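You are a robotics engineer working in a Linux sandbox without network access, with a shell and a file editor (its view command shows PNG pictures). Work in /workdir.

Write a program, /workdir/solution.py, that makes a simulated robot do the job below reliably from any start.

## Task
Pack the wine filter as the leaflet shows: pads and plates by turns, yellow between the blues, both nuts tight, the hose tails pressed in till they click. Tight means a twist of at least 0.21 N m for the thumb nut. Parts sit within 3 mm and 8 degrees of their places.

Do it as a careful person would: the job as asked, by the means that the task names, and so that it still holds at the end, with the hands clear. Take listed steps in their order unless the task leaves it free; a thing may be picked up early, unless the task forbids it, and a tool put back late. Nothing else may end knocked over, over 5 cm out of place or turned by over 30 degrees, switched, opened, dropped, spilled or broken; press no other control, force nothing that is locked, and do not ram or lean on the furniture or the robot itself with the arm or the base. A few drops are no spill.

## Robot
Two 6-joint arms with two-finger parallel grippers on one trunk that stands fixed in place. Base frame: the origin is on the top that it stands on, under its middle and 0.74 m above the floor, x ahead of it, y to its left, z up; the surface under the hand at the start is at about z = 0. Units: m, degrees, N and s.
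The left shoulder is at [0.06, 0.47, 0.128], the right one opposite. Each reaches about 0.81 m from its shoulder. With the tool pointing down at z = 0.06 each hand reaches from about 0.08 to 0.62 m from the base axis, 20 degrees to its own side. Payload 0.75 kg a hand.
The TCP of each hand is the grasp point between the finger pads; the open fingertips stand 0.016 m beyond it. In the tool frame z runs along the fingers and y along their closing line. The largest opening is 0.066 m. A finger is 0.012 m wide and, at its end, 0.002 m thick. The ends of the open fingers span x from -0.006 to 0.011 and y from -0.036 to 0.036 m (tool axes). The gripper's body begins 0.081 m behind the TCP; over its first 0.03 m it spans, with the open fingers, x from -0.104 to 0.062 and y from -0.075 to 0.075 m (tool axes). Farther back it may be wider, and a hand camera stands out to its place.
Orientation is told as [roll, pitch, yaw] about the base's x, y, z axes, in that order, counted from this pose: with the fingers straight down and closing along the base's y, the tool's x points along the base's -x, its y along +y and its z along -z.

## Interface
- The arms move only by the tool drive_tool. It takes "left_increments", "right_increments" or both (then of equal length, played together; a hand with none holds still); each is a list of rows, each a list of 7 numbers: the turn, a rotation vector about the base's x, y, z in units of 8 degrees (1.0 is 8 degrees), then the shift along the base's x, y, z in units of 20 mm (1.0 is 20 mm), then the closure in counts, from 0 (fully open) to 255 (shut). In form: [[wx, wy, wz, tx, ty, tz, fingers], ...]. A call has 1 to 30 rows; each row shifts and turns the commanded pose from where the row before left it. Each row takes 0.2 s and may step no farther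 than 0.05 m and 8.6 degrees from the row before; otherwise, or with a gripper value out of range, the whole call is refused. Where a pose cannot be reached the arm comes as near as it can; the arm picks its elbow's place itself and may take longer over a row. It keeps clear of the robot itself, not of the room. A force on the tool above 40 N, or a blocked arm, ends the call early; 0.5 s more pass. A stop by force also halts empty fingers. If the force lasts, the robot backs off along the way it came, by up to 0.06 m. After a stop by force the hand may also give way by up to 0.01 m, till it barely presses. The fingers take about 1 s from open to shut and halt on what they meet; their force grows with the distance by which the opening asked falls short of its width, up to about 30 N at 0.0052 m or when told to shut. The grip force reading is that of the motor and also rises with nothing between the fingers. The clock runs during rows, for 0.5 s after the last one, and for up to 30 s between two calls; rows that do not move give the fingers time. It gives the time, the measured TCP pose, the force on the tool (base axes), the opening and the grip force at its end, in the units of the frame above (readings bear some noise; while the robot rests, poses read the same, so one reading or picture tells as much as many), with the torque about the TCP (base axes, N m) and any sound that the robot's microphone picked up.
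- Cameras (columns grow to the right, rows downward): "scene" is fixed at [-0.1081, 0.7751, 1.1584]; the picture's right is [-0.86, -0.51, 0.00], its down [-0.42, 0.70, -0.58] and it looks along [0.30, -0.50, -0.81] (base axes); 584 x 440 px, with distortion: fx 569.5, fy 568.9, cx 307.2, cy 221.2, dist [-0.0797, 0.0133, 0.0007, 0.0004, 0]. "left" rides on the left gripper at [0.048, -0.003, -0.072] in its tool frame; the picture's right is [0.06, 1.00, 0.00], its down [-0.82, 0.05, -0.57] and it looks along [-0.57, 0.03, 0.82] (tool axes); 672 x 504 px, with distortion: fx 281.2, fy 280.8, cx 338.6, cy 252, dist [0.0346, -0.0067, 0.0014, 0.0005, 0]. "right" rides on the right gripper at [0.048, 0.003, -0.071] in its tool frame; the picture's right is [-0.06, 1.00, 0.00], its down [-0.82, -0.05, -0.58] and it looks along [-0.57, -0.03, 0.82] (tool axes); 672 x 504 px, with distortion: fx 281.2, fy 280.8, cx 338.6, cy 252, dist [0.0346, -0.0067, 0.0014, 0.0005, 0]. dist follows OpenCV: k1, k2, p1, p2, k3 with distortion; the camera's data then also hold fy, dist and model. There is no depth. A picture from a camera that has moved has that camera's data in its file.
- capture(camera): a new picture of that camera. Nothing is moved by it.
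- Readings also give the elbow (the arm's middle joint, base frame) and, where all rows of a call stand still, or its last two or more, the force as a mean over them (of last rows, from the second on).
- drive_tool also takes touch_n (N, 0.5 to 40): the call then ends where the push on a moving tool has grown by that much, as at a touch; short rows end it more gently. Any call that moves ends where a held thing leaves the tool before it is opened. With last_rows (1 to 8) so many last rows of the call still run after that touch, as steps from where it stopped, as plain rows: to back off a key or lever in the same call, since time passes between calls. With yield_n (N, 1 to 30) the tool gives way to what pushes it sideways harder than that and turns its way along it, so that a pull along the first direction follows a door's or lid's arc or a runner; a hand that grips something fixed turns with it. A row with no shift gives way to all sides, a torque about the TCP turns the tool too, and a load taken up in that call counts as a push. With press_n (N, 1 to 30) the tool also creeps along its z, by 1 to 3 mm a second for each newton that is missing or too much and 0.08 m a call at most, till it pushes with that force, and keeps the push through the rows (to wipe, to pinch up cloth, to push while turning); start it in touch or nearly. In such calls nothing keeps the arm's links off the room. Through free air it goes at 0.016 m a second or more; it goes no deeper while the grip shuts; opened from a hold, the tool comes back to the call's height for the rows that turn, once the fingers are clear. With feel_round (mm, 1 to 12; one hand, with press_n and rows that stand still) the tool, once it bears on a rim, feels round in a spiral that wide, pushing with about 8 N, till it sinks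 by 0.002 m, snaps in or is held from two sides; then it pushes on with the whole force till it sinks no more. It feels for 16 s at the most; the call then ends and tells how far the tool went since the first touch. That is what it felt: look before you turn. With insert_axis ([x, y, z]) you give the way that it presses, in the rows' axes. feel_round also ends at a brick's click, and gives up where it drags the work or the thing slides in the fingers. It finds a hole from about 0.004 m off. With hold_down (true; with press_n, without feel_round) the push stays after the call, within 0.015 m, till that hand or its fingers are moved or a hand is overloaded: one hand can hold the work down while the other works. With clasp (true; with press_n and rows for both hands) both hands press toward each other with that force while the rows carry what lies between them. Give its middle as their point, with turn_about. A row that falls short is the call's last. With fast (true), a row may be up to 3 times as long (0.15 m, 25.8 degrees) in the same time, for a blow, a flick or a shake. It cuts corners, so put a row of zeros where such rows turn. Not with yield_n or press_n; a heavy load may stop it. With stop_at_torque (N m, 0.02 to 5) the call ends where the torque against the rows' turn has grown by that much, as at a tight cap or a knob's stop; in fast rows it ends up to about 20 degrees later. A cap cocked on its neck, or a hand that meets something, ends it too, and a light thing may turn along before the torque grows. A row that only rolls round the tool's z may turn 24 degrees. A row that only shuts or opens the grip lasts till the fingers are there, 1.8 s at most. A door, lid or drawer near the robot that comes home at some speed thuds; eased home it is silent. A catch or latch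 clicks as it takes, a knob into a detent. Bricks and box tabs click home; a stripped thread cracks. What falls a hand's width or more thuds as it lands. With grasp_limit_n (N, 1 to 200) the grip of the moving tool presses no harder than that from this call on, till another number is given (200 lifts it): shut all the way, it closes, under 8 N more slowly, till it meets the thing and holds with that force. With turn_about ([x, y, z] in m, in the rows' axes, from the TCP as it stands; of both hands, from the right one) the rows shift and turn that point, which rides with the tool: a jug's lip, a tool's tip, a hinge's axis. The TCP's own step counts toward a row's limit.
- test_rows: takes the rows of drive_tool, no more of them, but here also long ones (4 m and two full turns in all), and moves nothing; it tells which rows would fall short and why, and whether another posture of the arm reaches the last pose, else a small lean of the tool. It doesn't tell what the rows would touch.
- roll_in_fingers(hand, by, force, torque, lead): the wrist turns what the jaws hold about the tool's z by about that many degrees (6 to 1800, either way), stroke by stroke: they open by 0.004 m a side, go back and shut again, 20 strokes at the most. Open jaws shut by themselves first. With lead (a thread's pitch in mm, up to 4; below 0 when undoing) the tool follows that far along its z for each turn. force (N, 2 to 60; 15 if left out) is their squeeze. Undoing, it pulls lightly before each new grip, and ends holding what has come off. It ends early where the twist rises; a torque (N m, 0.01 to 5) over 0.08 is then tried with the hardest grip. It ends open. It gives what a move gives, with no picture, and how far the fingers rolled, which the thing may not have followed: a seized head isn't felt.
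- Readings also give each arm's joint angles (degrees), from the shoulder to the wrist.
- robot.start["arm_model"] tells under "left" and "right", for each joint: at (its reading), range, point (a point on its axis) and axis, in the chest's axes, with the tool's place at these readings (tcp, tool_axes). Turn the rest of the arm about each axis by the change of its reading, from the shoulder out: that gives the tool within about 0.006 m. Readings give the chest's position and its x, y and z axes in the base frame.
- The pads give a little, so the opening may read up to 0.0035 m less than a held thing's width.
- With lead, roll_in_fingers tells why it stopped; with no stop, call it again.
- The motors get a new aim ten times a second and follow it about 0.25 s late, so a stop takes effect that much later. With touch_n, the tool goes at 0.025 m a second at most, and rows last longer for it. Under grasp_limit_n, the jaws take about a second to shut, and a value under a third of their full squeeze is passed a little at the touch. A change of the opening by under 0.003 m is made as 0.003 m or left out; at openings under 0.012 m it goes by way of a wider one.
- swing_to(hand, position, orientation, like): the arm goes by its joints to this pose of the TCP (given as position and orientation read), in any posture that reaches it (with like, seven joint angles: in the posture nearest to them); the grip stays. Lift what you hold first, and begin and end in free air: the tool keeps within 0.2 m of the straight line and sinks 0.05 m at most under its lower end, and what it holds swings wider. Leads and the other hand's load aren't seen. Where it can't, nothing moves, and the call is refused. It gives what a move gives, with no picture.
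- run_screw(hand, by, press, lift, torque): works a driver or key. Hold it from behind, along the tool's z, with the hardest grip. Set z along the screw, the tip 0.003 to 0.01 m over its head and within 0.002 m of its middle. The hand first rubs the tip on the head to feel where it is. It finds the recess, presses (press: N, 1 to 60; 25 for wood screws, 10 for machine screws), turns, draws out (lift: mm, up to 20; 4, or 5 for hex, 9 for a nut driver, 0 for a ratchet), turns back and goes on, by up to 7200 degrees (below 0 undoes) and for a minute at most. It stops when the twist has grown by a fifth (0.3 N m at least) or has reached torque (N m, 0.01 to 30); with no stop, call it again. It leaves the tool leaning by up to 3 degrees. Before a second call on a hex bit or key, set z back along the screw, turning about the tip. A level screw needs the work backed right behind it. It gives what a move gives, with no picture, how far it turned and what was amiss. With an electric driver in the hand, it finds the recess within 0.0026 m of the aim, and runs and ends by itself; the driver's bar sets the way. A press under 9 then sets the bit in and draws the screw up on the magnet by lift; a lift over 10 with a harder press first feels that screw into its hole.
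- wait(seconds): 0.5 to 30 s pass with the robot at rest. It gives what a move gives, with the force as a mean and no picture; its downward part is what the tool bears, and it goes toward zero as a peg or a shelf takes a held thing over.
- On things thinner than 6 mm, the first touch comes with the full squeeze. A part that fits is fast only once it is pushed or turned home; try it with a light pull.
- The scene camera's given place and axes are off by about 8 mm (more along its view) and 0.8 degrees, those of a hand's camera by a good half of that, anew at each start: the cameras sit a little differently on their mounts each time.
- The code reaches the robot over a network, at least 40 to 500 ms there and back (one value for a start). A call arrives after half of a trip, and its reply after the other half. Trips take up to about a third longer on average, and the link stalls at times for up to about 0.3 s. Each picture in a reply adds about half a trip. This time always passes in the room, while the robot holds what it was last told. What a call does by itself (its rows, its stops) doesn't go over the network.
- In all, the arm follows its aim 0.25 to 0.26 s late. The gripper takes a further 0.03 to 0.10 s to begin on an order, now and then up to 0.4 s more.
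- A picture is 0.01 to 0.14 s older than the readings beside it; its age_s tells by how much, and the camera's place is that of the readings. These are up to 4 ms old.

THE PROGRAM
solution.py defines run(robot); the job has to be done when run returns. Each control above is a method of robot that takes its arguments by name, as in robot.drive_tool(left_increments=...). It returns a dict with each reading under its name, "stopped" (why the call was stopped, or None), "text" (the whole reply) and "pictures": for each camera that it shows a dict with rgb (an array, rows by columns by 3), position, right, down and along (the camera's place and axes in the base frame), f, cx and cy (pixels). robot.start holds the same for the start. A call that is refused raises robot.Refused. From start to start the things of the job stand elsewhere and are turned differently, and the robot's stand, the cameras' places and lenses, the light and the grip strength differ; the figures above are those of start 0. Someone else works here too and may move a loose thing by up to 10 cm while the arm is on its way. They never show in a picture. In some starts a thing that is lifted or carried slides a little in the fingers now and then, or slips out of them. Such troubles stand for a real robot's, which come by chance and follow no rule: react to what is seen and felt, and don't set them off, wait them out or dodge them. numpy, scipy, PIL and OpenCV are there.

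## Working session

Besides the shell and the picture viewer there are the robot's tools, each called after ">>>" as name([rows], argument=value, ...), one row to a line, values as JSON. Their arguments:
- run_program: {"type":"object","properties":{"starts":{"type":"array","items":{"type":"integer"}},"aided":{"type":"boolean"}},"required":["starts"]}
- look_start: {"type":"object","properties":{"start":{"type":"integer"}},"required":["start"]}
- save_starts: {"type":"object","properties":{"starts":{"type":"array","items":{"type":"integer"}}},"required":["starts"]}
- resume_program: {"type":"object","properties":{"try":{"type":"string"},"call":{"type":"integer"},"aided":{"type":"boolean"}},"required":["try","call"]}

Start 0 reads:
time_s: 0.0
left_position: [0.3174, 0.1538, 0.2567]
left_orientation: [0.6, 0.5, -0.2]
left_wrist_force: [0.2, 0.1, -0.2]
left_moment: [-0.01, 0.01, 0.03]
left_grip_width: 0.066
left_grip_force: 0.0
left_joint angles: [50.8, 10.7, 0.0, 70.7, 0.1, 99.4, 50.5]
left_elbow: [0.1321, 0.3809, 0.412]
right_position: [0.3429, -0.0833, 0.2554]
right_orientation: [-0.8, 0.7, 0.2]
right_wrist_force: [-0.1, 0.4, 0.8]
right_moment: [-0.03, -0.01, -0.01]
right_grip_width: 0.066
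right_grip_force: 0.1
right_joint angles: [53.8, 29.1, 0.0, 42.6, 0.1, 109.3, 53.5]
right_elbow: [0.1771, -0.31, 0.361]
chest position: [0.0, 0.0, 0.1282]
chest axes: [[1.0, 0.0, 0.0], [0.0, 1.0, 0.0], [0.0, 0.0, 1.0]]
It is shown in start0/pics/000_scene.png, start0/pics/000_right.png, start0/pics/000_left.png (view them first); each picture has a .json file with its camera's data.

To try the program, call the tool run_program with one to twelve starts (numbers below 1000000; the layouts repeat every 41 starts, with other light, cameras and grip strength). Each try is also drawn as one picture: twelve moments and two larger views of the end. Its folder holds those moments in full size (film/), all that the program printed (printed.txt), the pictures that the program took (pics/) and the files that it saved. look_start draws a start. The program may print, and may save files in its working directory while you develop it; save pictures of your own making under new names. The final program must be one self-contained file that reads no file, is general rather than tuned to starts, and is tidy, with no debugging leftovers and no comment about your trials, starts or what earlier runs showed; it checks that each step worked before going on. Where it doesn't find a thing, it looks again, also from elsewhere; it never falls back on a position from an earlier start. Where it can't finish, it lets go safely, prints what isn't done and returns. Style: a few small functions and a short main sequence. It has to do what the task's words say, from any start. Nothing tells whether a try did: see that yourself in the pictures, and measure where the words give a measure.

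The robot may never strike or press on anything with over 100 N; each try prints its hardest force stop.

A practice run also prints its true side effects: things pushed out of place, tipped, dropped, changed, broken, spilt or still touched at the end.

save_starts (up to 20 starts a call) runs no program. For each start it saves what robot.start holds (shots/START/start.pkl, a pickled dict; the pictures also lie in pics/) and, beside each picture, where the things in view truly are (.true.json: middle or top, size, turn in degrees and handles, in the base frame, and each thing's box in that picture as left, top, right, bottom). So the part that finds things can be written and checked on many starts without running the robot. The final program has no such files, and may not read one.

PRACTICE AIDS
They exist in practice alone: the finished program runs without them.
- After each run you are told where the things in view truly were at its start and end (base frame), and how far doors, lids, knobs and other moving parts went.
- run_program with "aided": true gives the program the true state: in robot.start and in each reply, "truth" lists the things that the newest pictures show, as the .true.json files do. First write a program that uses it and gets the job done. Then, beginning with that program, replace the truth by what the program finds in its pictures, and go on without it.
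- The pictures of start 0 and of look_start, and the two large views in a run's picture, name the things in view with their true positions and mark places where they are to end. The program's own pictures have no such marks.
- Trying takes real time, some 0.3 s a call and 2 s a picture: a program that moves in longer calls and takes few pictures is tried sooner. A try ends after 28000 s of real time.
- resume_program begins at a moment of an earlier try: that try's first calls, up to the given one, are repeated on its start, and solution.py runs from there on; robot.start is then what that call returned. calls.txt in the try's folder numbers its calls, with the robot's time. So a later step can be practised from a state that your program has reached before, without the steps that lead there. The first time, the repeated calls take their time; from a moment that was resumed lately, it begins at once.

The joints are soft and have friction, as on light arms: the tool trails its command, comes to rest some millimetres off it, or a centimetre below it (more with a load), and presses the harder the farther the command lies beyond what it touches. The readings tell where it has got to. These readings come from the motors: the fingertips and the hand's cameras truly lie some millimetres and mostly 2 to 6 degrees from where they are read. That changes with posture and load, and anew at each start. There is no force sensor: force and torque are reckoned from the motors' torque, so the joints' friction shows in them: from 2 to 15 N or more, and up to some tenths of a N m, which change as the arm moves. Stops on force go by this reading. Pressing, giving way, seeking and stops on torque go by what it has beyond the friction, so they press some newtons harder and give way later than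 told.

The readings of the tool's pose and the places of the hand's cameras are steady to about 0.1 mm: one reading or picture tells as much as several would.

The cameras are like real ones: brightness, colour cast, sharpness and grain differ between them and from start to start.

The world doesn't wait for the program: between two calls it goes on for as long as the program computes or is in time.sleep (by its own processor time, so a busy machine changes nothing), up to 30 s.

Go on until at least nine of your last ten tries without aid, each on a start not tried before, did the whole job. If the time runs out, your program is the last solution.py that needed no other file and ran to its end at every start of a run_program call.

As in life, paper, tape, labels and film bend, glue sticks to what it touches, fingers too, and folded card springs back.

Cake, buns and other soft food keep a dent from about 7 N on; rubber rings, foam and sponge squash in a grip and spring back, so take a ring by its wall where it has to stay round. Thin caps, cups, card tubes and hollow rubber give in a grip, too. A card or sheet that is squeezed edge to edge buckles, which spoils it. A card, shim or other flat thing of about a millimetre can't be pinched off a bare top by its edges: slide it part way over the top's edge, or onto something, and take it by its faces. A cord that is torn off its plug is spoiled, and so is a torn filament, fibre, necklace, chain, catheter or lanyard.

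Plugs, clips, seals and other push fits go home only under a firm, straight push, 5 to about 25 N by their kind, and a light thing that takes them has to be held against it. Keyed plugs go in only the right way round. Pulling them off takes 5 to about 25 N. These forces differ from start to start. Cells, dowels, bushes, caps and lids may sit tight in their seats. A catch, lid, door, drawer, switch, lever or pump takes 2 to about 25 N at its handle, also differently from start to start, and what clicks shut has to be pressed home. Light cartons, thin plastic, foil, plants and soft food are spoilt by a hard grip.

```bash
cd /workdir; ls -laR . | head -50; cat start0/pics/*.json; nproc; free -g; python3 -c "import cv2, numpy, scipy; print(cv2.__version__, numpy.__version__, scipy.__version__)"
```

```text
.:
total 16
drwxr-xr-x  4 agent agent 4096 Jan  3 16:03 .
drwxr-xr-x 22 root  root  4096 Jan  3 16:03 ..
drwxr-xr-x  2 agent agent 4096 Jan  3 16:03 pics
drwxr-xr-x  3 agent agent 4096 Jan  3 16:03 start0

./pics:
total 8
drwxr-xr-x 2 agent agent 4096 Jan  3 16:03 .
drwxr-xr-x 4 agent agent 4096 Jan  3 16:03 ..

./start0:
total 12
drwxr-xr-x 3 agent agent 4096 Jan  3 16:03 .
drwxr-xr-x 4 agent agent 4096 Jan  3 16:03 ..
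drwxr-xr-x 2 agent agent 4096 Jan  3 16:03 pics

./start0/pics:
total 1336
drwxr-xr-x 2 agent agent   4096 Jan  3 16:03 .
drwxr-xr-x 3 agent agent   4096 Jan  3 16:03 ..
-rw-r--r-- 1 agent agent    274 Jan  1  1970 000_left.json
-rw-r--r-- 1 agent agent 493352 Jan  1  1970 000_left.png
-rw-r--r-- 1 agent agent    278 Jan  1  1970 000_right.json
-rw-r--r-- 1 agent agent 451790 Jan  1  1970 000_right.png
-rw-r--r-- 1 agent agent    277 Jan  1  1970 000_scene.json
-rw-r--r-- 1 agent agent 393869 Jan  1  1970 000_scene.png
{"position": [0.2712, 0.1509, 0.3301], "right": [-0.0562, 0.9983, 0.0127], "down": [0.8221, 0.039, 0.5679], "along": [0.5665, 0.0423, -0.823], "f": 281.2, "cx": 338.6, "cy": 252.0, "fy": 280.8, "dist": [0.0346, -0.0067, 0.0014, 0.0005, 0], "model": "radial", "age_s": 0.042}{"position": [0.2952, -0.0786, 0.328], "right": [0.0548, 0.9984, -0.0138], "down": [0.8232, -0.0373, 0.5666], "along": [0.5652, -0.0423, -0.8239], "f": 281.2, "cx": 338.6, "cy": 252.0, "fy": 280.8, "dist": [0.0346, -0.0067, 0.0014, 0.0005, 0], "model": "radial", "age_s": 0.052}{"position": [-0.1081, 0.7751, 1.1584], "right": [-0.8581, -0.5136, 0.0], "down": [-0.4169, 0.6966, -0.5839], "along": [0.2999, -0.501, -0.8118], "f": 569.5, "cx": 307.2, "cy": 221.2, "fy": 568.9, "dist": [-0.0797, 0.0133, 0.0007, 0.0004, 0], "model": "radial", "age_s": 0.056}2
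               total        used        free      shared  buff/cache   available
Mem:               3           0           3           0           0           3
Swap:              0           0           0
4.12.0 2.3.5 1.16.1
```

View /workdir/start0/pics/000_scene.png

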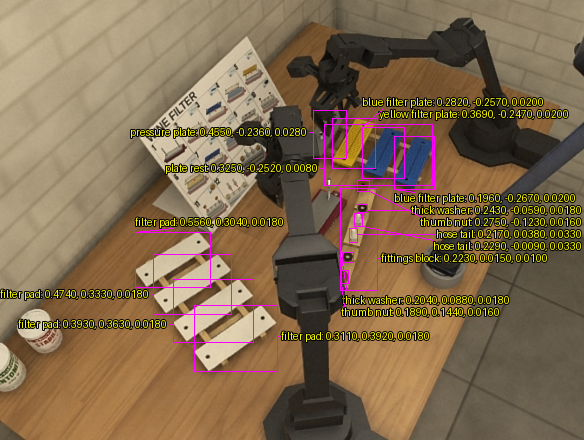

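View /workdir/start0/pics/000_left.png

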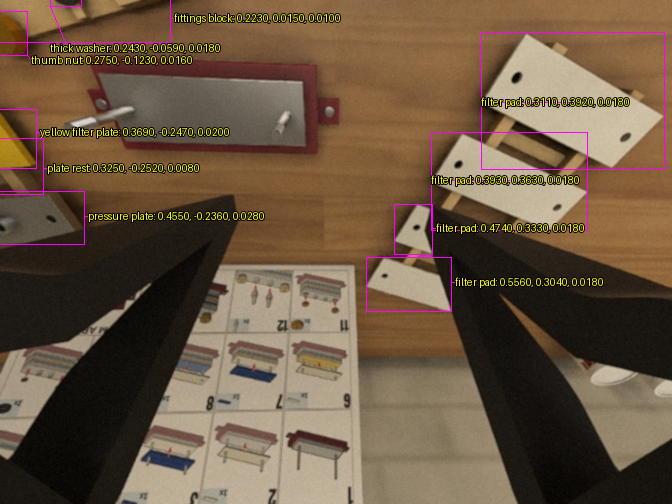

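View /workdir/start0/pics/000_right.png

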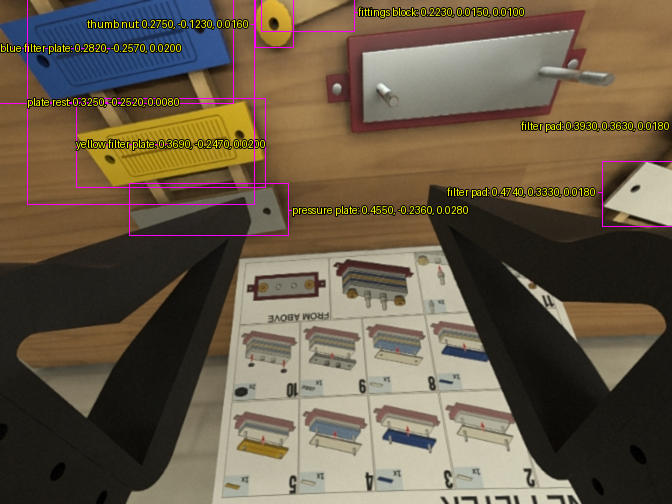

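>>> save_starts(starts=[0,1,2,3,4,5,6,7,8,9,10,11,12,13,14,15,16,17,18,19])

```text
shots/0: start.pkl, pics/000_scene.true.json, pics/000_right.true.json, pics/000_left.true.json
shots/1: start.pkl, pics/000_scene.true.json, pics/000_right.true.json, pics/000_left.true.json
shots/2: start.pkl, pics/000_scene.true.json, pics/000_right.true.json, pics/000_left.true.json
shots/3: start.pkl, pics/000_scene.true.json, pics/000_right.true.json, pics/000_left.true.json
shots/4: start.pkl, pics/000_scene.true.json, pics/000_right.true.json, pics/000_left.true.json
shots/5: start.pkl, pics/000_scene.true.json, pics/000_right.true.json, pics/000_left.true.json
shots/6: start.pkl, pics/000_scene.true.json, pics/000_right.true.json, pics/000_left.true.json
shots/7: start.pkl, pics/000_scene.true.json, pics/000_right.true.json, pics/000_left.true.json
shots/8: start.pkl, pics/000_scene.true.json, pics/000_right.true.json, pics/000_left.true.json
shots/9: start.pkl, pics/000_scene.true.json, pics/000_right.true.json, pics/000_left.true.json
shots/10: start.pkl, pics/000_scene.true.json, pics/000_right.true.json, pics/000_left.true.json
shots/11: start.pkl, pics/000_scene.true.json, pics/000_right.true.json, pics/000_left.true.json
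shots/12: start.pkl, pics/000_scene.true.json, pics/000_right.true.json, pics/000_left.true.json
shots/13: start.pkl, pics/000_scene.true.json, pics/000_right.true.json, pics/000_left.true.json
shots/14: start.pkl, pics/000_scene.true.json, pics/000_right.true.json, pics/000_left.true.json
shots/15: start.pkl, pics/000_scene.true.json, pics/000_right.true.json, pics/000_left.true.json
shots/16: start.pkl, pics/000_scene.true.json, pics/000_right.true.json, pics/000_left.true.json
shots/17: start.pkl, pics/000_scene.true.json, pics/000_right.true.json, pics/000_left.true.json
shots/18: start.pkl, pics/000_scene.true.json, pics/000_right.true.json, pics/000_left.true.json
shots/19: start.pkl, pics/000_scene.true.json, pics/000_right.true.json, pics/000_left.true.json
```

>>> look_start(start=1)

```text
time_s: 0.0
left_position: [0.3426, 0.4149, 0.2892]
left_orientation: [0.1, 0.7, -0.1]
left_wrist_force: [-0.1, -0.7, -0.7]
left_moment: [0.01, 0.07, 0.0]
left_grip_width: 0.0659
left_grip_force: 0.2
left_joint angles: [10.9, -12.1, 0.0, 91.5, 0.1, 101.3, 10.8]
left_elbow: [0.055, 0.4709, 0.4339]
right_position: [0.3008, -0.4693, 0.325]
right_orientation: [0.2, 0.6, 0.0]
right_wrist_force: [-0.1, 0.8, -0.2]
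right_moment: [-0.04, 0.01, -0.04]
right_grip_width: 0.0659
right_grip_force: 0.0
right_joint angles: [0.0, -19.2, 0.0, 90.9, 0.2, 108.8, 0.0]
right_elbow: [0.0179, -0.4699, 0.4313]
chest position: [-0.0, 0.0001, 0.128]
chest axes: [[1.0, 0.0, 0.0], [0.0, 1.0, 0.0], [0.0, 0.0, 1.0]]
pictures: runs/002_start1/pics/000_scene.png, runs/002_start1/pics/000_right.png, runs/002_start1/pics/000_left.png
```

```bash
cd /workdir; ls -R shots/0 runs; for f in shots/0/pics/*.true.json; do echo $f; cat $f; echo; done; python3 -c "
import pickle
d=pickle.load(open('shots/0/start.pkl','rb'))
for k,v in d.items():
    if k=='pictures':
        for c,p in v.items(): print(c,{a:(b if a!='rgb' else b.shape) for a,b in p.items()})
    else: print(k,':',v)
"
```

```text
runs:
002_start1

runs/002_start1:
pics

runs/002_start1/pics:
000_left.json
000_left.png
000_right.json
000_right.png
000_scene.json
000_scene.png

shots/0:
pics
start.pkl

shots/0/pics:
000_left.json
000_left.png
000_left.true.json
000_right.json
000_right.png
000_right.true.json
000_scene.json
000_scene.png
000_scene.true.json
shots/0/pics/000_left.true.json
{"time_s": 0.0, "things": [{"name": "filter pad", "centre": [0.311, 0.392, 0.018], "size": [0.176, 0.056, 0.004], "yaw": -110.0, "tilt": 0, "foot_top_z": [0.016, 0.02], "box": [481, 32, 664, 169]}, {"name": "blue filter plate", "centre": [0.196, -0.267, 0.02], "size": [0.176, 0.056, 0.008], "yaw": -83.0, "tilt": 0, "foot_top_z": [0.016, 0.024]}, {"name": "filter pad", "centre": [0.393, 0.363, 0.018], "size": [0.176, 0.056, 0.004], "yaw": -110.0, "tilt": 0, "foot_top_z": [0.016, 0.02], "box": [431, 132, 587, 230]}, {"name": "yellow filter plate", "centre": [0.369, -0.247, 0.02], "size": [0.176, 0.056, 0.008], "yaw": -83.0, "tilt": 0, "foot_top_z": [0.016, 0.024], "box":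 [-3, 109, 36, 168]}, {"name": "filter pad", "centre": [0.474, 0.333, 0.018], "size": [0.176, 0.056, 0.004], "yaw": -110.0, "tilt": 0, "foot_top_z": [0.016, 0.02], "box": [394, 204, 432, 254]}, {"name": "blue filter plate", "centre": [0.282, -0.257, 0.02], "size": [0.176, 0.056, 0.008], "yaw": -83.0, "tilt": 0, "foot_top_z": [0.016, 0.024]}, {"name": "filter pad", "centre": [0.556, 0.304, 0.018], "size": [0.176, 0.056, 0.004], "yaw": -110.0, "tilt": 0, "foot_top_z": [0.016, 0.02], "box": [366, 257, 451, 311]}, {"name": "pressure plate", "centre": [0.455, -0.236, 0.028], "size": [0.176, 0.056, 0.024], "yaw": -83.0, "tilt": 0, "foot_top_z": [0.016, 0.04], "box": [-2, 191, 84, 244]}, {"name": "thick washer", "centre": [0.204, 0.088, 0.018], "size": [0.024, 0.023, 0.004], "yaw": -75.0, "tilt": 0, "foot_top_z": [0.016, 0.02]}, {"name": "thick washer", "centre": [0.243, -0.059, 0.018], "size": [0.024, 0.023, 0.004], "yaw": -75.0, "tilt": 0, "foot_top_z": [0.016, 0.02], "box": [50, -4, 81, 6]}, {"name": "thumb nut", "centre": [0.189, 0.144, 0.016], "size": [0.03, 0.03, 0.016], "yaw": -75.0, "tilt": 0, "foot_top_z": [0.008, 0.024]}, {"name": "hose tail", "centre": [0.217, 0.038, 0.033], "size": [0.018, 0.018, 0.048], "yaw": -75.0, "tilt": 0, "foot_top_z": [0.009, 0.057]}, {"name": "thumb nut", "centre": [0.275, -0.123, 0.016], "size": [0.03, 0.03, 0.016], "yaw": 164.0, "tilt": 0, "foot_top_z": [0.008, 0.024], "box": [-4, 11, 27, 55]}, {"name": "hose tail", "centre": [0.229, -0.009, 0.033], "size": [0.018, 0.018, 0.048], "yaw": -75.0, "tilt": 0, "foot_top_z": [0.009, 0.057]}, {"name": "fittings block", "centre": [0.223, 0.015, 0.01], "size": [0.304, 0.04, 0.02], "yaw": -75.0, "tilt": 0, "foot_top_z": [0.0, 0.02], "box": [-4, -5, 170, 42]}, {"name": "plate rest", "centre": [0.325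, -0.252, 0.008], "size": [0.114, 0.33, 0.016], "yaw": -83.0, "tilt": 0, "foot_top_z": [0.0, 0.016], "box": [-3, 138, 43, 194]}]}
shots/0/pics/000_right.true.json
{"time_s": 0.0, "things": [{"name": "filter pad", "centre": [0.311, 0.392, 0.018], "size": [0.176, 0.056, 0.004], "yaw": -110.0, "tilt": 0, "foot_top_z": [0.016, 0.02]}, {"name": "blue filter plate", "centre": [0.196, -0.267, 0.02], "size": [0.176, 0.056, 0.008], "yaw": -83.0, "tilt": 0, "foot_top_z": [0.016, 0.024]}, {"name": "filter pad", "centre": [0.393, 0.363, 0.018], "size": [0.176, 0.056, 0.004], "yaw": -110.0, "tilt": 0, "foot_top_z": [0.016, 0.02], "box": [672, 122, 681, 136]}, {"name": "yellow filter plate", "centre": [0.369, -0.247, 0.02], "size": [0.176, 0.056, 0.008], "yaw": -83.0, "tilt": 0, "foot_top_z": [0.016, 0.024], "box": [76, 98, 265, 187]}, {"name": "filter pad", "centre": [0.474, 0.333, 0.018], "size": [0.176, 0.056, 0.004], "yaw": -110.0, "tilt": 0, "foot_top_z": [0.016, 0.02], "box": [602, 161, 681, 226]}, {"name": "blue filter plate", "centre": [0.282, -0.257, 0.02], "size": [0.176, 0.056, 0.008], "yaw": -83.0, "tilt": 0, "foot_top_z": [0.016, 0.024], "box": [-2, -5, 233, 103]}, {"name": "filter pad", "centre": [0.556, 0.304, 0.018], "size": [0.176, 0.056, 0.004], "yaw": -110.0, "tilt": 0, "foot_top_z": [0.016, 0.02]}, {"name": "pressure plate", "centre": [0.455, -0.236, 0.028], "size": [0.176, 0.056, 0.024], "yaw": -83.0, "tilt": 0, "foot_top_z": [0.016, 0.04], "box": [129, 183, 288, 235]}, {"name": "thick washer", "centre": [0.204, 0.088, 0.018], "size": [0.024, 0.023, 0.004], "yaw": -75.0, "tilt": 0, "foot_top_z": [0.016, 0.02]}, {"name": "thick washer", "centre": [0.243, -0.059, 0.018], "size": [0.024, 0.023, 0.004], "yaw": -75.0, "tilt": 0, "foot_top_z": [0.016, 0.02]}, {"name": "thumb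 nut", "centre": [0.189, 0.144, 0.016], "size": [0.03, 0.03, 0.016], "yaw": -75.0, "tilt": 0, "foot_top_z": [0.008, 0.024]}, {"name": "hose tail", "centre": [0.217, 0.038, 0.033], "size": [0.018, 0.018, 0.048], "yaw": -75.0, "tilt": 0, "foot_top_z": [0.009, 0.057]}, {"name": "thumb nut", "centre": [0.275, -0.123, 0.016], "size": [0.03, 0.03, 0.016], "yaw": 164.0, "tilt": 0, "foot_top_z": [0.008, 0.024], "box": [255, -1, 293, 47]}, {"name": "hose tail", "centre": [0.229, -0.009, 0.033], "size": [0.018, 0.018, 0.048], "yaw": -75.0, "tilt": 0, "foot_top_z": [0.009, 0.057]}, {"name": "fittings block", "centre": [0.223, 0.015, 0.01], "size": [0.304, 0.04, 0.02], "yaw": -75.0, "tilt": 0, "foot_top_z": [0.0, 0.02], "box": [261, -1, 354, 31]}, {"name": "plate rest", "centre": [0.325, -0.252, 0.008], "size": [0.114, 0.33, 0.016], "yaw": -83.0, "tilt": 0, "foot_top_z": [0.0, 0.016], "box": [27, -5, 254, 204]}]}
shots/0/pics/000_scene.true.json
{"time_s": 0.0, "things": [{"name": "filter pad", "centre": [0.311, 0.392, 0.018], "size": [0.176, 0.056, 0.004], "yaw": -110.0, "tilt": 0, "foot_top_z": [0.016, 0.02], "box": [194, 305, 277, 371]}, {"name": "blue filter plate", "centre": [0.196, -0.267, 0.02], "size": [0.176, 0.056, 0.008], "yaw": -83.0, "tilt": 0, "foot_top_z": [0.016, 0.024], "box": [394, 136, 434, 189]}, {"name": "filter pad", "centre": [0.393, 0.363, 0.018], "size": [0.176, 0.056, 0.004], "yaw": -110.0, "tilt": 0, "foot_top_z": [0.016, 0.02], "box": [173, 279, 253, 342]}, {"name": "yellow filter plate", "centre": [0.369, -0.247, 0.02], "size": [0.176, 0.056, 0.008], "yaw": -83.0, "tilt": 0, "foot_top_z": [0.016, 0.024], "box": [332, 118, 375, 168]}, {"name": "filter pad", "centre": [0.474, 0.333, 0.018], "size": [0.176, 0.056, 0.004], "yaw": -110.0, "tilt": 0, "foot_top_z":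 [0.016, 0.02], "box": [153, 254, 231, 314]}, {"name": "blue filter plate", "centre": [0.282, -0.257, 0.02], "size": [0.176, 0.056, 0.008], "yaw": -83.0, "tilt": 0, "foot_top_z": [0.016, 0.024], "box": [362, 127, 404, 178]}, {"name": "filter pad", "centre": [0.556, 0.304, 0.018], "size": [0.176, 0.056, 0.004], "yaw": -110.0, "tilt": 0, "foot_top_z": [0.016, 0.02], "box": [135, 232, 210, 287]}, {"name": "pressure plate", "centre": [0.455, -0.236, 0.028], "size": [0.176, 0.056, 0.024], "yaw": -83.0, "tilt": 0, "foot_top_z": [0.016, 0.04], "box": [313, 110, 346, 158]}, {"name": "thick washer", "centre": [0.204, 0.088, 0.018], "size": [0.024, 0.023, 0.004], "yaw": -75.0, "tilt": 0, "foot_top_z": [0.016, 0.02], "box": [342, 252, 353, 262]}, {"name": "thick washer", "centre": [0.243, -0.059, 0.018], "size": [0.024, 0.023, 0.004], "yaw": -75.0, "tilt": 0, "foot_top_z": [0.016, 0.02], "box": [357, 204, 367, 212]}, {"name": "thumb nut", "centre": [0.189, 0.144, 0.016], "size": [0.03, 0.03, 0.016], "yaw": -75.0, "tilt": 0, "foot_top_z": [0.008, 0.024], "box": [341, 270, 348, 283]}, {"name": "hose tail", "centre": [0.217, 0.038, 0.033], "size": [0.018, 0.018, 0.048], "yaw": -75.0, "tilt": 0, "foot_top_z": [0.009, 0.057], "box": [349, 228, 357, 242]}, {"name": "thumb nut", "centre": [0.275, -0.123, 0.016], "size": [0.03, 0.03, 0.016], "yaw": 164.0, "tilt": 0, "foot_top_z": [0.008, 0.024], "box": [357, 180, 369, 191]}, {"name": "hose tail", "centre": [0.229, -0.009, 0.033], "size": [0.018, 0.018, 0.048], "yaw": -75.0, "tilt": 0, "foot_top_z": [0.009, 0.057], "box": [354, 213, 362, 226]}, {"name": "fittings block", "centre": [0.223, 0.015, 0.01], "size": [0.304, 0.04, 0.02], "yaw": -75.0, "tilt": 0, "foot_top_z": [0.0, 0.02], "box": [340, 188, 377, 290]}, {"name": "plate rest", "centre":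 [0.325, -0.252, 0.008], "size": [0.114, 0.33, 0.016], "yaw": -83.0, "tilt": 0, "foot_top_z": [0.0, 0.016], "box": [324, 124, 432, 185]}]}
stopped : None
text : time_s: 0.0
left_position: [0.3174, 0.1538, 0.2567]
left_orientation: [0.6, 0.5, -0.2]
left_wrist_force: [0.2, 0.1, -0.2]
left_moment: [-0.01, 0.01, 0.03]
left_grip_width: 0.066
left_grip_force: 0.0
left_joint angles: [50.8, 10.7, 0.0, 70.7, 0.1, 99.4, 50.5]
left_elbow: [0.1321, 0.3809, 0.412]
right_position: [0.3429, -0.0833, 0.2554]
right_orientation: [-0.8, 0.7, 0.2]
right_wrist_force: [-0.1, 0.4, 0.8]
right_moment: [-0.03, -0.01, -0.01]
right_grip_width: 0.066
right_grip_force: 0.1
right_joint angles: [53.8, 29.1, 0.0, 42.6, 0.1, 109.3, 53.5]
right_elbow: [0.1771, -0.31, 0.361]
chest position: [0.0, 0.0, 0.1282]
chest axes: [[1.0, 0.0, 0.0], [0.0, 1.0, 0.0], [0.0, 0.0, 1.0]]
time_s : 0.0
left_position : [0.3174, 0.1538, 0.2567]
left_orientation : [0.6, 0.5, -0.2]
left_wrist_force : [0.2, 0.1, -0.2]
left_moment : [-0.01, 0.01, 0.03]
left_grip_width : 0.066
left_grip_force : 0.0
left_joint angles : [50.8, 10.7, 0.0, 70.7, 0.1, 99.4, 50.5]
left_elbow : [0.1321, 0.3809, 0.412]
right_position : [0.3429, -0.0833, 0.2554]
right_orientation : [-0.8, 0.7, 0.2]
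right_wrist_force : [-0.1, 0.4, 0.8]
right_moment : [-0.03, -0.01, -0.01]
right_grip_width : 0.066
right_grip_force : 0.1
right_joint angles : [53.8, 29.1, 0.0, 42.6, 0.1, 109.3, 53.5]
right_elbow : [0.1771, -0.31, 0.361]
chest position : [0.0, 0.0, 0.1282]
chest axes : [[1.0, 0.0, 0.0], [0.0, 1.0, 0.0], [0.0, 0.0, 1.0]]
scene {'position': array([-0.1081,  0.7751,  1.1584]), 'right': array([-0.8581, -0.5136,  0.    ]), 'down': array([-0.4169,  0.6966, -0.5839]), 'along': array([ 0.2999, -0.501 , -0.8118]), 'f': 569.5, 'cx': 307.2, 'cy': 221.2, 'fy': 568.9, 'dist': array([-0.0797,  0.0133,  0.0007,  0.0004,  0.    ]), 'model': 'radial', 'age_s': 0.056, 'rgb': (440, 584, 3)}
right {'position': array([ 0.2952, -0.0786,  0.328 ]), 'right': array([ 0.0548,  0.9984, -0.0138]), 'down': array([ 0.8232, -0.0373,  0.5666]), 'along': array([ 0.5652, -0.0423, -0.8239]), 'f': 281.2, 'cx': 338.6, 'cy': 252.0, 'fy': 280.8, 'dist': array([ 0.0346, -0.0067,  0.0014,  0.0005,  0.    ]), 'model': 'radial', 'age_s': 0.052, 'rgb': (504, 672, 3)}
left {'position': array([0.2712, 0.1509, 0.3301]), 'right': array([-0.0562,  0.9983,  0.0127]), 'down': array([0.8221, 0.039 , 0.5679]), 'along': array([ 0.5665,  0.0423, -0.823 ]), 'f': 281.2, 'cx': 338.6, 'cy': 252.0, 'fy': 280.8, 'dist': array([ 0.0346, -0.0067,  0.0014,  0.0005,  0.    ]), 'model': 'radial', 'age_s': 0.042, 'rgb': (504, 672, 3)}
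arm_model : {'left': {'at': [50.82, 10.72, 0.0, 70.72, 0.06, 99.43, 50.54], 'range': [[-175.0, 175.0], [-104.0, 70.0], [0.0, 0.0], [2.0, 178.0], [-175.0, 175.0], [-105.0, 126.0], [-175.0, 175.0]], 'point': [[0.06, 0.47, -0.048], [0.06, 0.47, 0.0], [0.06, 0.47, 0.0], [0.1322, 0.3814, 0.2837], [0.2572, 0.2281, 0.3135], [0.3196, 0.1515, 0.3284], [0.3186, 0.1526, 0.2237]], 'axis': [[0.0, 0.0, -1.0], [0.7751, 0.6318, 0.0], [0.0, 0.0, 0.0], [0.7751, 0.6318, 0.0], [-0.6247, 0.7665, -0.149], [0.7752, 0.6317, -0.001], [0.0103, -0.0111, 0.9999]], 'slides': [False, False, False, False, False, False, False], 'tcp': [0.3177, 0.1537, 0.1287], 'tool_axes': [[-0.9999, 0.0042, 0.0095], [0.0043, 0.9999, 0.011], [-0.0095, 0.011, -0.9999]]}, 'right': {'at': [53.79, 29.1, 0.0, 42.63, 0.08, 109.35, 53.53], 'range': [[-175.0, 175.0], [-104.0, 70.0], [0.0, 0.0], [2.0, 178.0], [-175.0, 175.0], [-105.0, 126.0], [-175.0, 175.0]], 'point': [[0.06, -0.47, -0.048], [0.06, -0.47, 0.0], [0.06, -0.47, 0.0], [0.1769, -0.3103, 0.2332], [0.2891, -0.1571, 0.2959], [0.3452, -0.0805, 0.3273], [0.3439, -0.0819, 0.2226]], 'axis': [[0.0, 0.0, 1.0], [-0.8069, 0.5907, 0.0], [0.0, 0.0, 0.0], [-0.8069, 0.5907, 0.0], [0.5609, 0.7662, 0.3136], [-0.8071, 0.5904, 0.0014], [-0.0122, -0.0143, -0.9998]], 'slides': [False, False, False, False, False, False, False], 'tcp': [0.3429, -0.0833, 0.1276], 'tool_axes': [[-0.9999, -0.0041, 0.0114], [-0.0042, 0.9999, -0.0142], [-0.0114, -0.0143, -0.9998]]}}
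```

View /workdir/runs/002_start1/pics/000_scene.png

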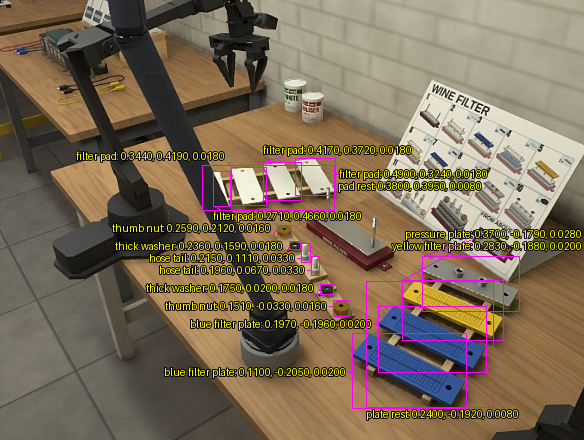

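>>> save_starts(starts=[20,21,22,23,24,25,26,27,28,29,30,31,32,33,34,35,36,37,38,39])

```text
shots/20: start.pkl, pics/000_scene.true.json, pics/000_right.true.json, pics/000_left.true.json
shots/21: start.pkl, pics/000_scene.true.json, pics/000_right.true.json, pics/000_left.true.json
shots/22: start.pkl, pics/000_scene.true.json, pics/000_right.true.json, pics/000_left.true.json
shots/23: start.pkl, pics/000_scene.true.json, pics/000_right.true.json, pics/000_left.true.json
shots/24: start.pkl, pics/000_scene.true.json, pics/000_right.true.json, pics/000_left.true.json
shots/25: start.pkl, pics/000_scene.true.json, pics/000_right.true.json, pics/000_left.true.json
shots/26: start.pkl, pics/000_scene.true.json, pics/000_right.true.json, pics/000_left.true.json
shots/27: start.pkl, pics/000_scene.true.json, pics/000_right.true.json, pics/000_left.true.json
shots/28: start.pkl, pics/000_scene.true.json, pics/000_right.true.json, pics/000_left.true.json
shots/29: start.pkl, pics/000_scene.true.json, pics/000_right.true.json, pics/000_left.true.json
shots/30: start.pkl, pics/000_scene.true.json, pics/000_right.true.json, pics/000_left.true.json
shots/31: start.pkl, pics/000_scene.true.json, pics/000_right.true.json, pics/000_left.true.json
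shots/32: start.pkl, pics/000_scene.true.json, pics/000_right.true.json, pics/000_left.true.json
shots/33: start.pkl, pics/000_scene.true.json, pics/000_right.true.json, pics/000_left.true.json
shots/34: start.pkl, pics/000_scene.true.json, pics/000_right.true.json, pics/000_left.true.json
shots/35: start.pkl, pics/000_scene.true.json, pics/000_right.true.json, pics/000_left.true.json
shots/36: start.pkl, pics/000_scene.true.json, pics/000_right.true.json, pics/000_left.true.json
shots/37: start.pkl, pics/000_scene.true.json, pics/000_right.true.json, pics/000_left.true.json
shots/38: start.pkl, pics/000_scene.true.json, pics/000_right.true.json, pics/000_left.true.json
shots/39: start.pkl, pics/000_scene.true.json, pics/000_right.true.json, pics/000_left.true.json
```

```bash
cd /workdir; mkdir -p tmp; cat > tmp/mont.py <<'E'
import cv2, numpy as np, sys
def mont(files, cols, out, scale=1.0, labels=None):
    ims=[cv2.imread(f) if isinstance(f,str) else f for f in files]
    h=max(i.shape[0] for i in ims); w=max(i.shape[1] for i in ims)
    rows=(len(ims)+cols-1)//cols
    M=np.zeros((rows*h,cols*w,3),np.uint8)
    for k,i in enumerate(ims):
        i=i.copy()
        if labels: cv2.putText(i,str(labels[k]),(5,22),0,0.7,(0,255,255),2)
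        M[(k//cols)*h:(k//cols)*h+i.shape[0],(k%cols)*w:(k%cols)*w+i.shape[1]]=i
    if scale!=1: M=cv2.resize(M,None,fx=scale,fy=scale,interpolation=cv2.INTER_AREA if scale<1 else cv2.INTER_CUBIC)
    cv2.imwrite(out,M)
E
python3 -c "
import sys; sys.path.insert(0,'tmp')
from mont import mont
mont([f'shots/{i}/pics/000_scene.png' for i in range(0,9)],3,'tmp/m0.png',labels=range(0,9))
mont([f'shots/{i}/pics/000_scene.png' for i in range(9,18)],3,'tmp/m1.png',labels=range(9,18))
"
```

```text
(no output)
```

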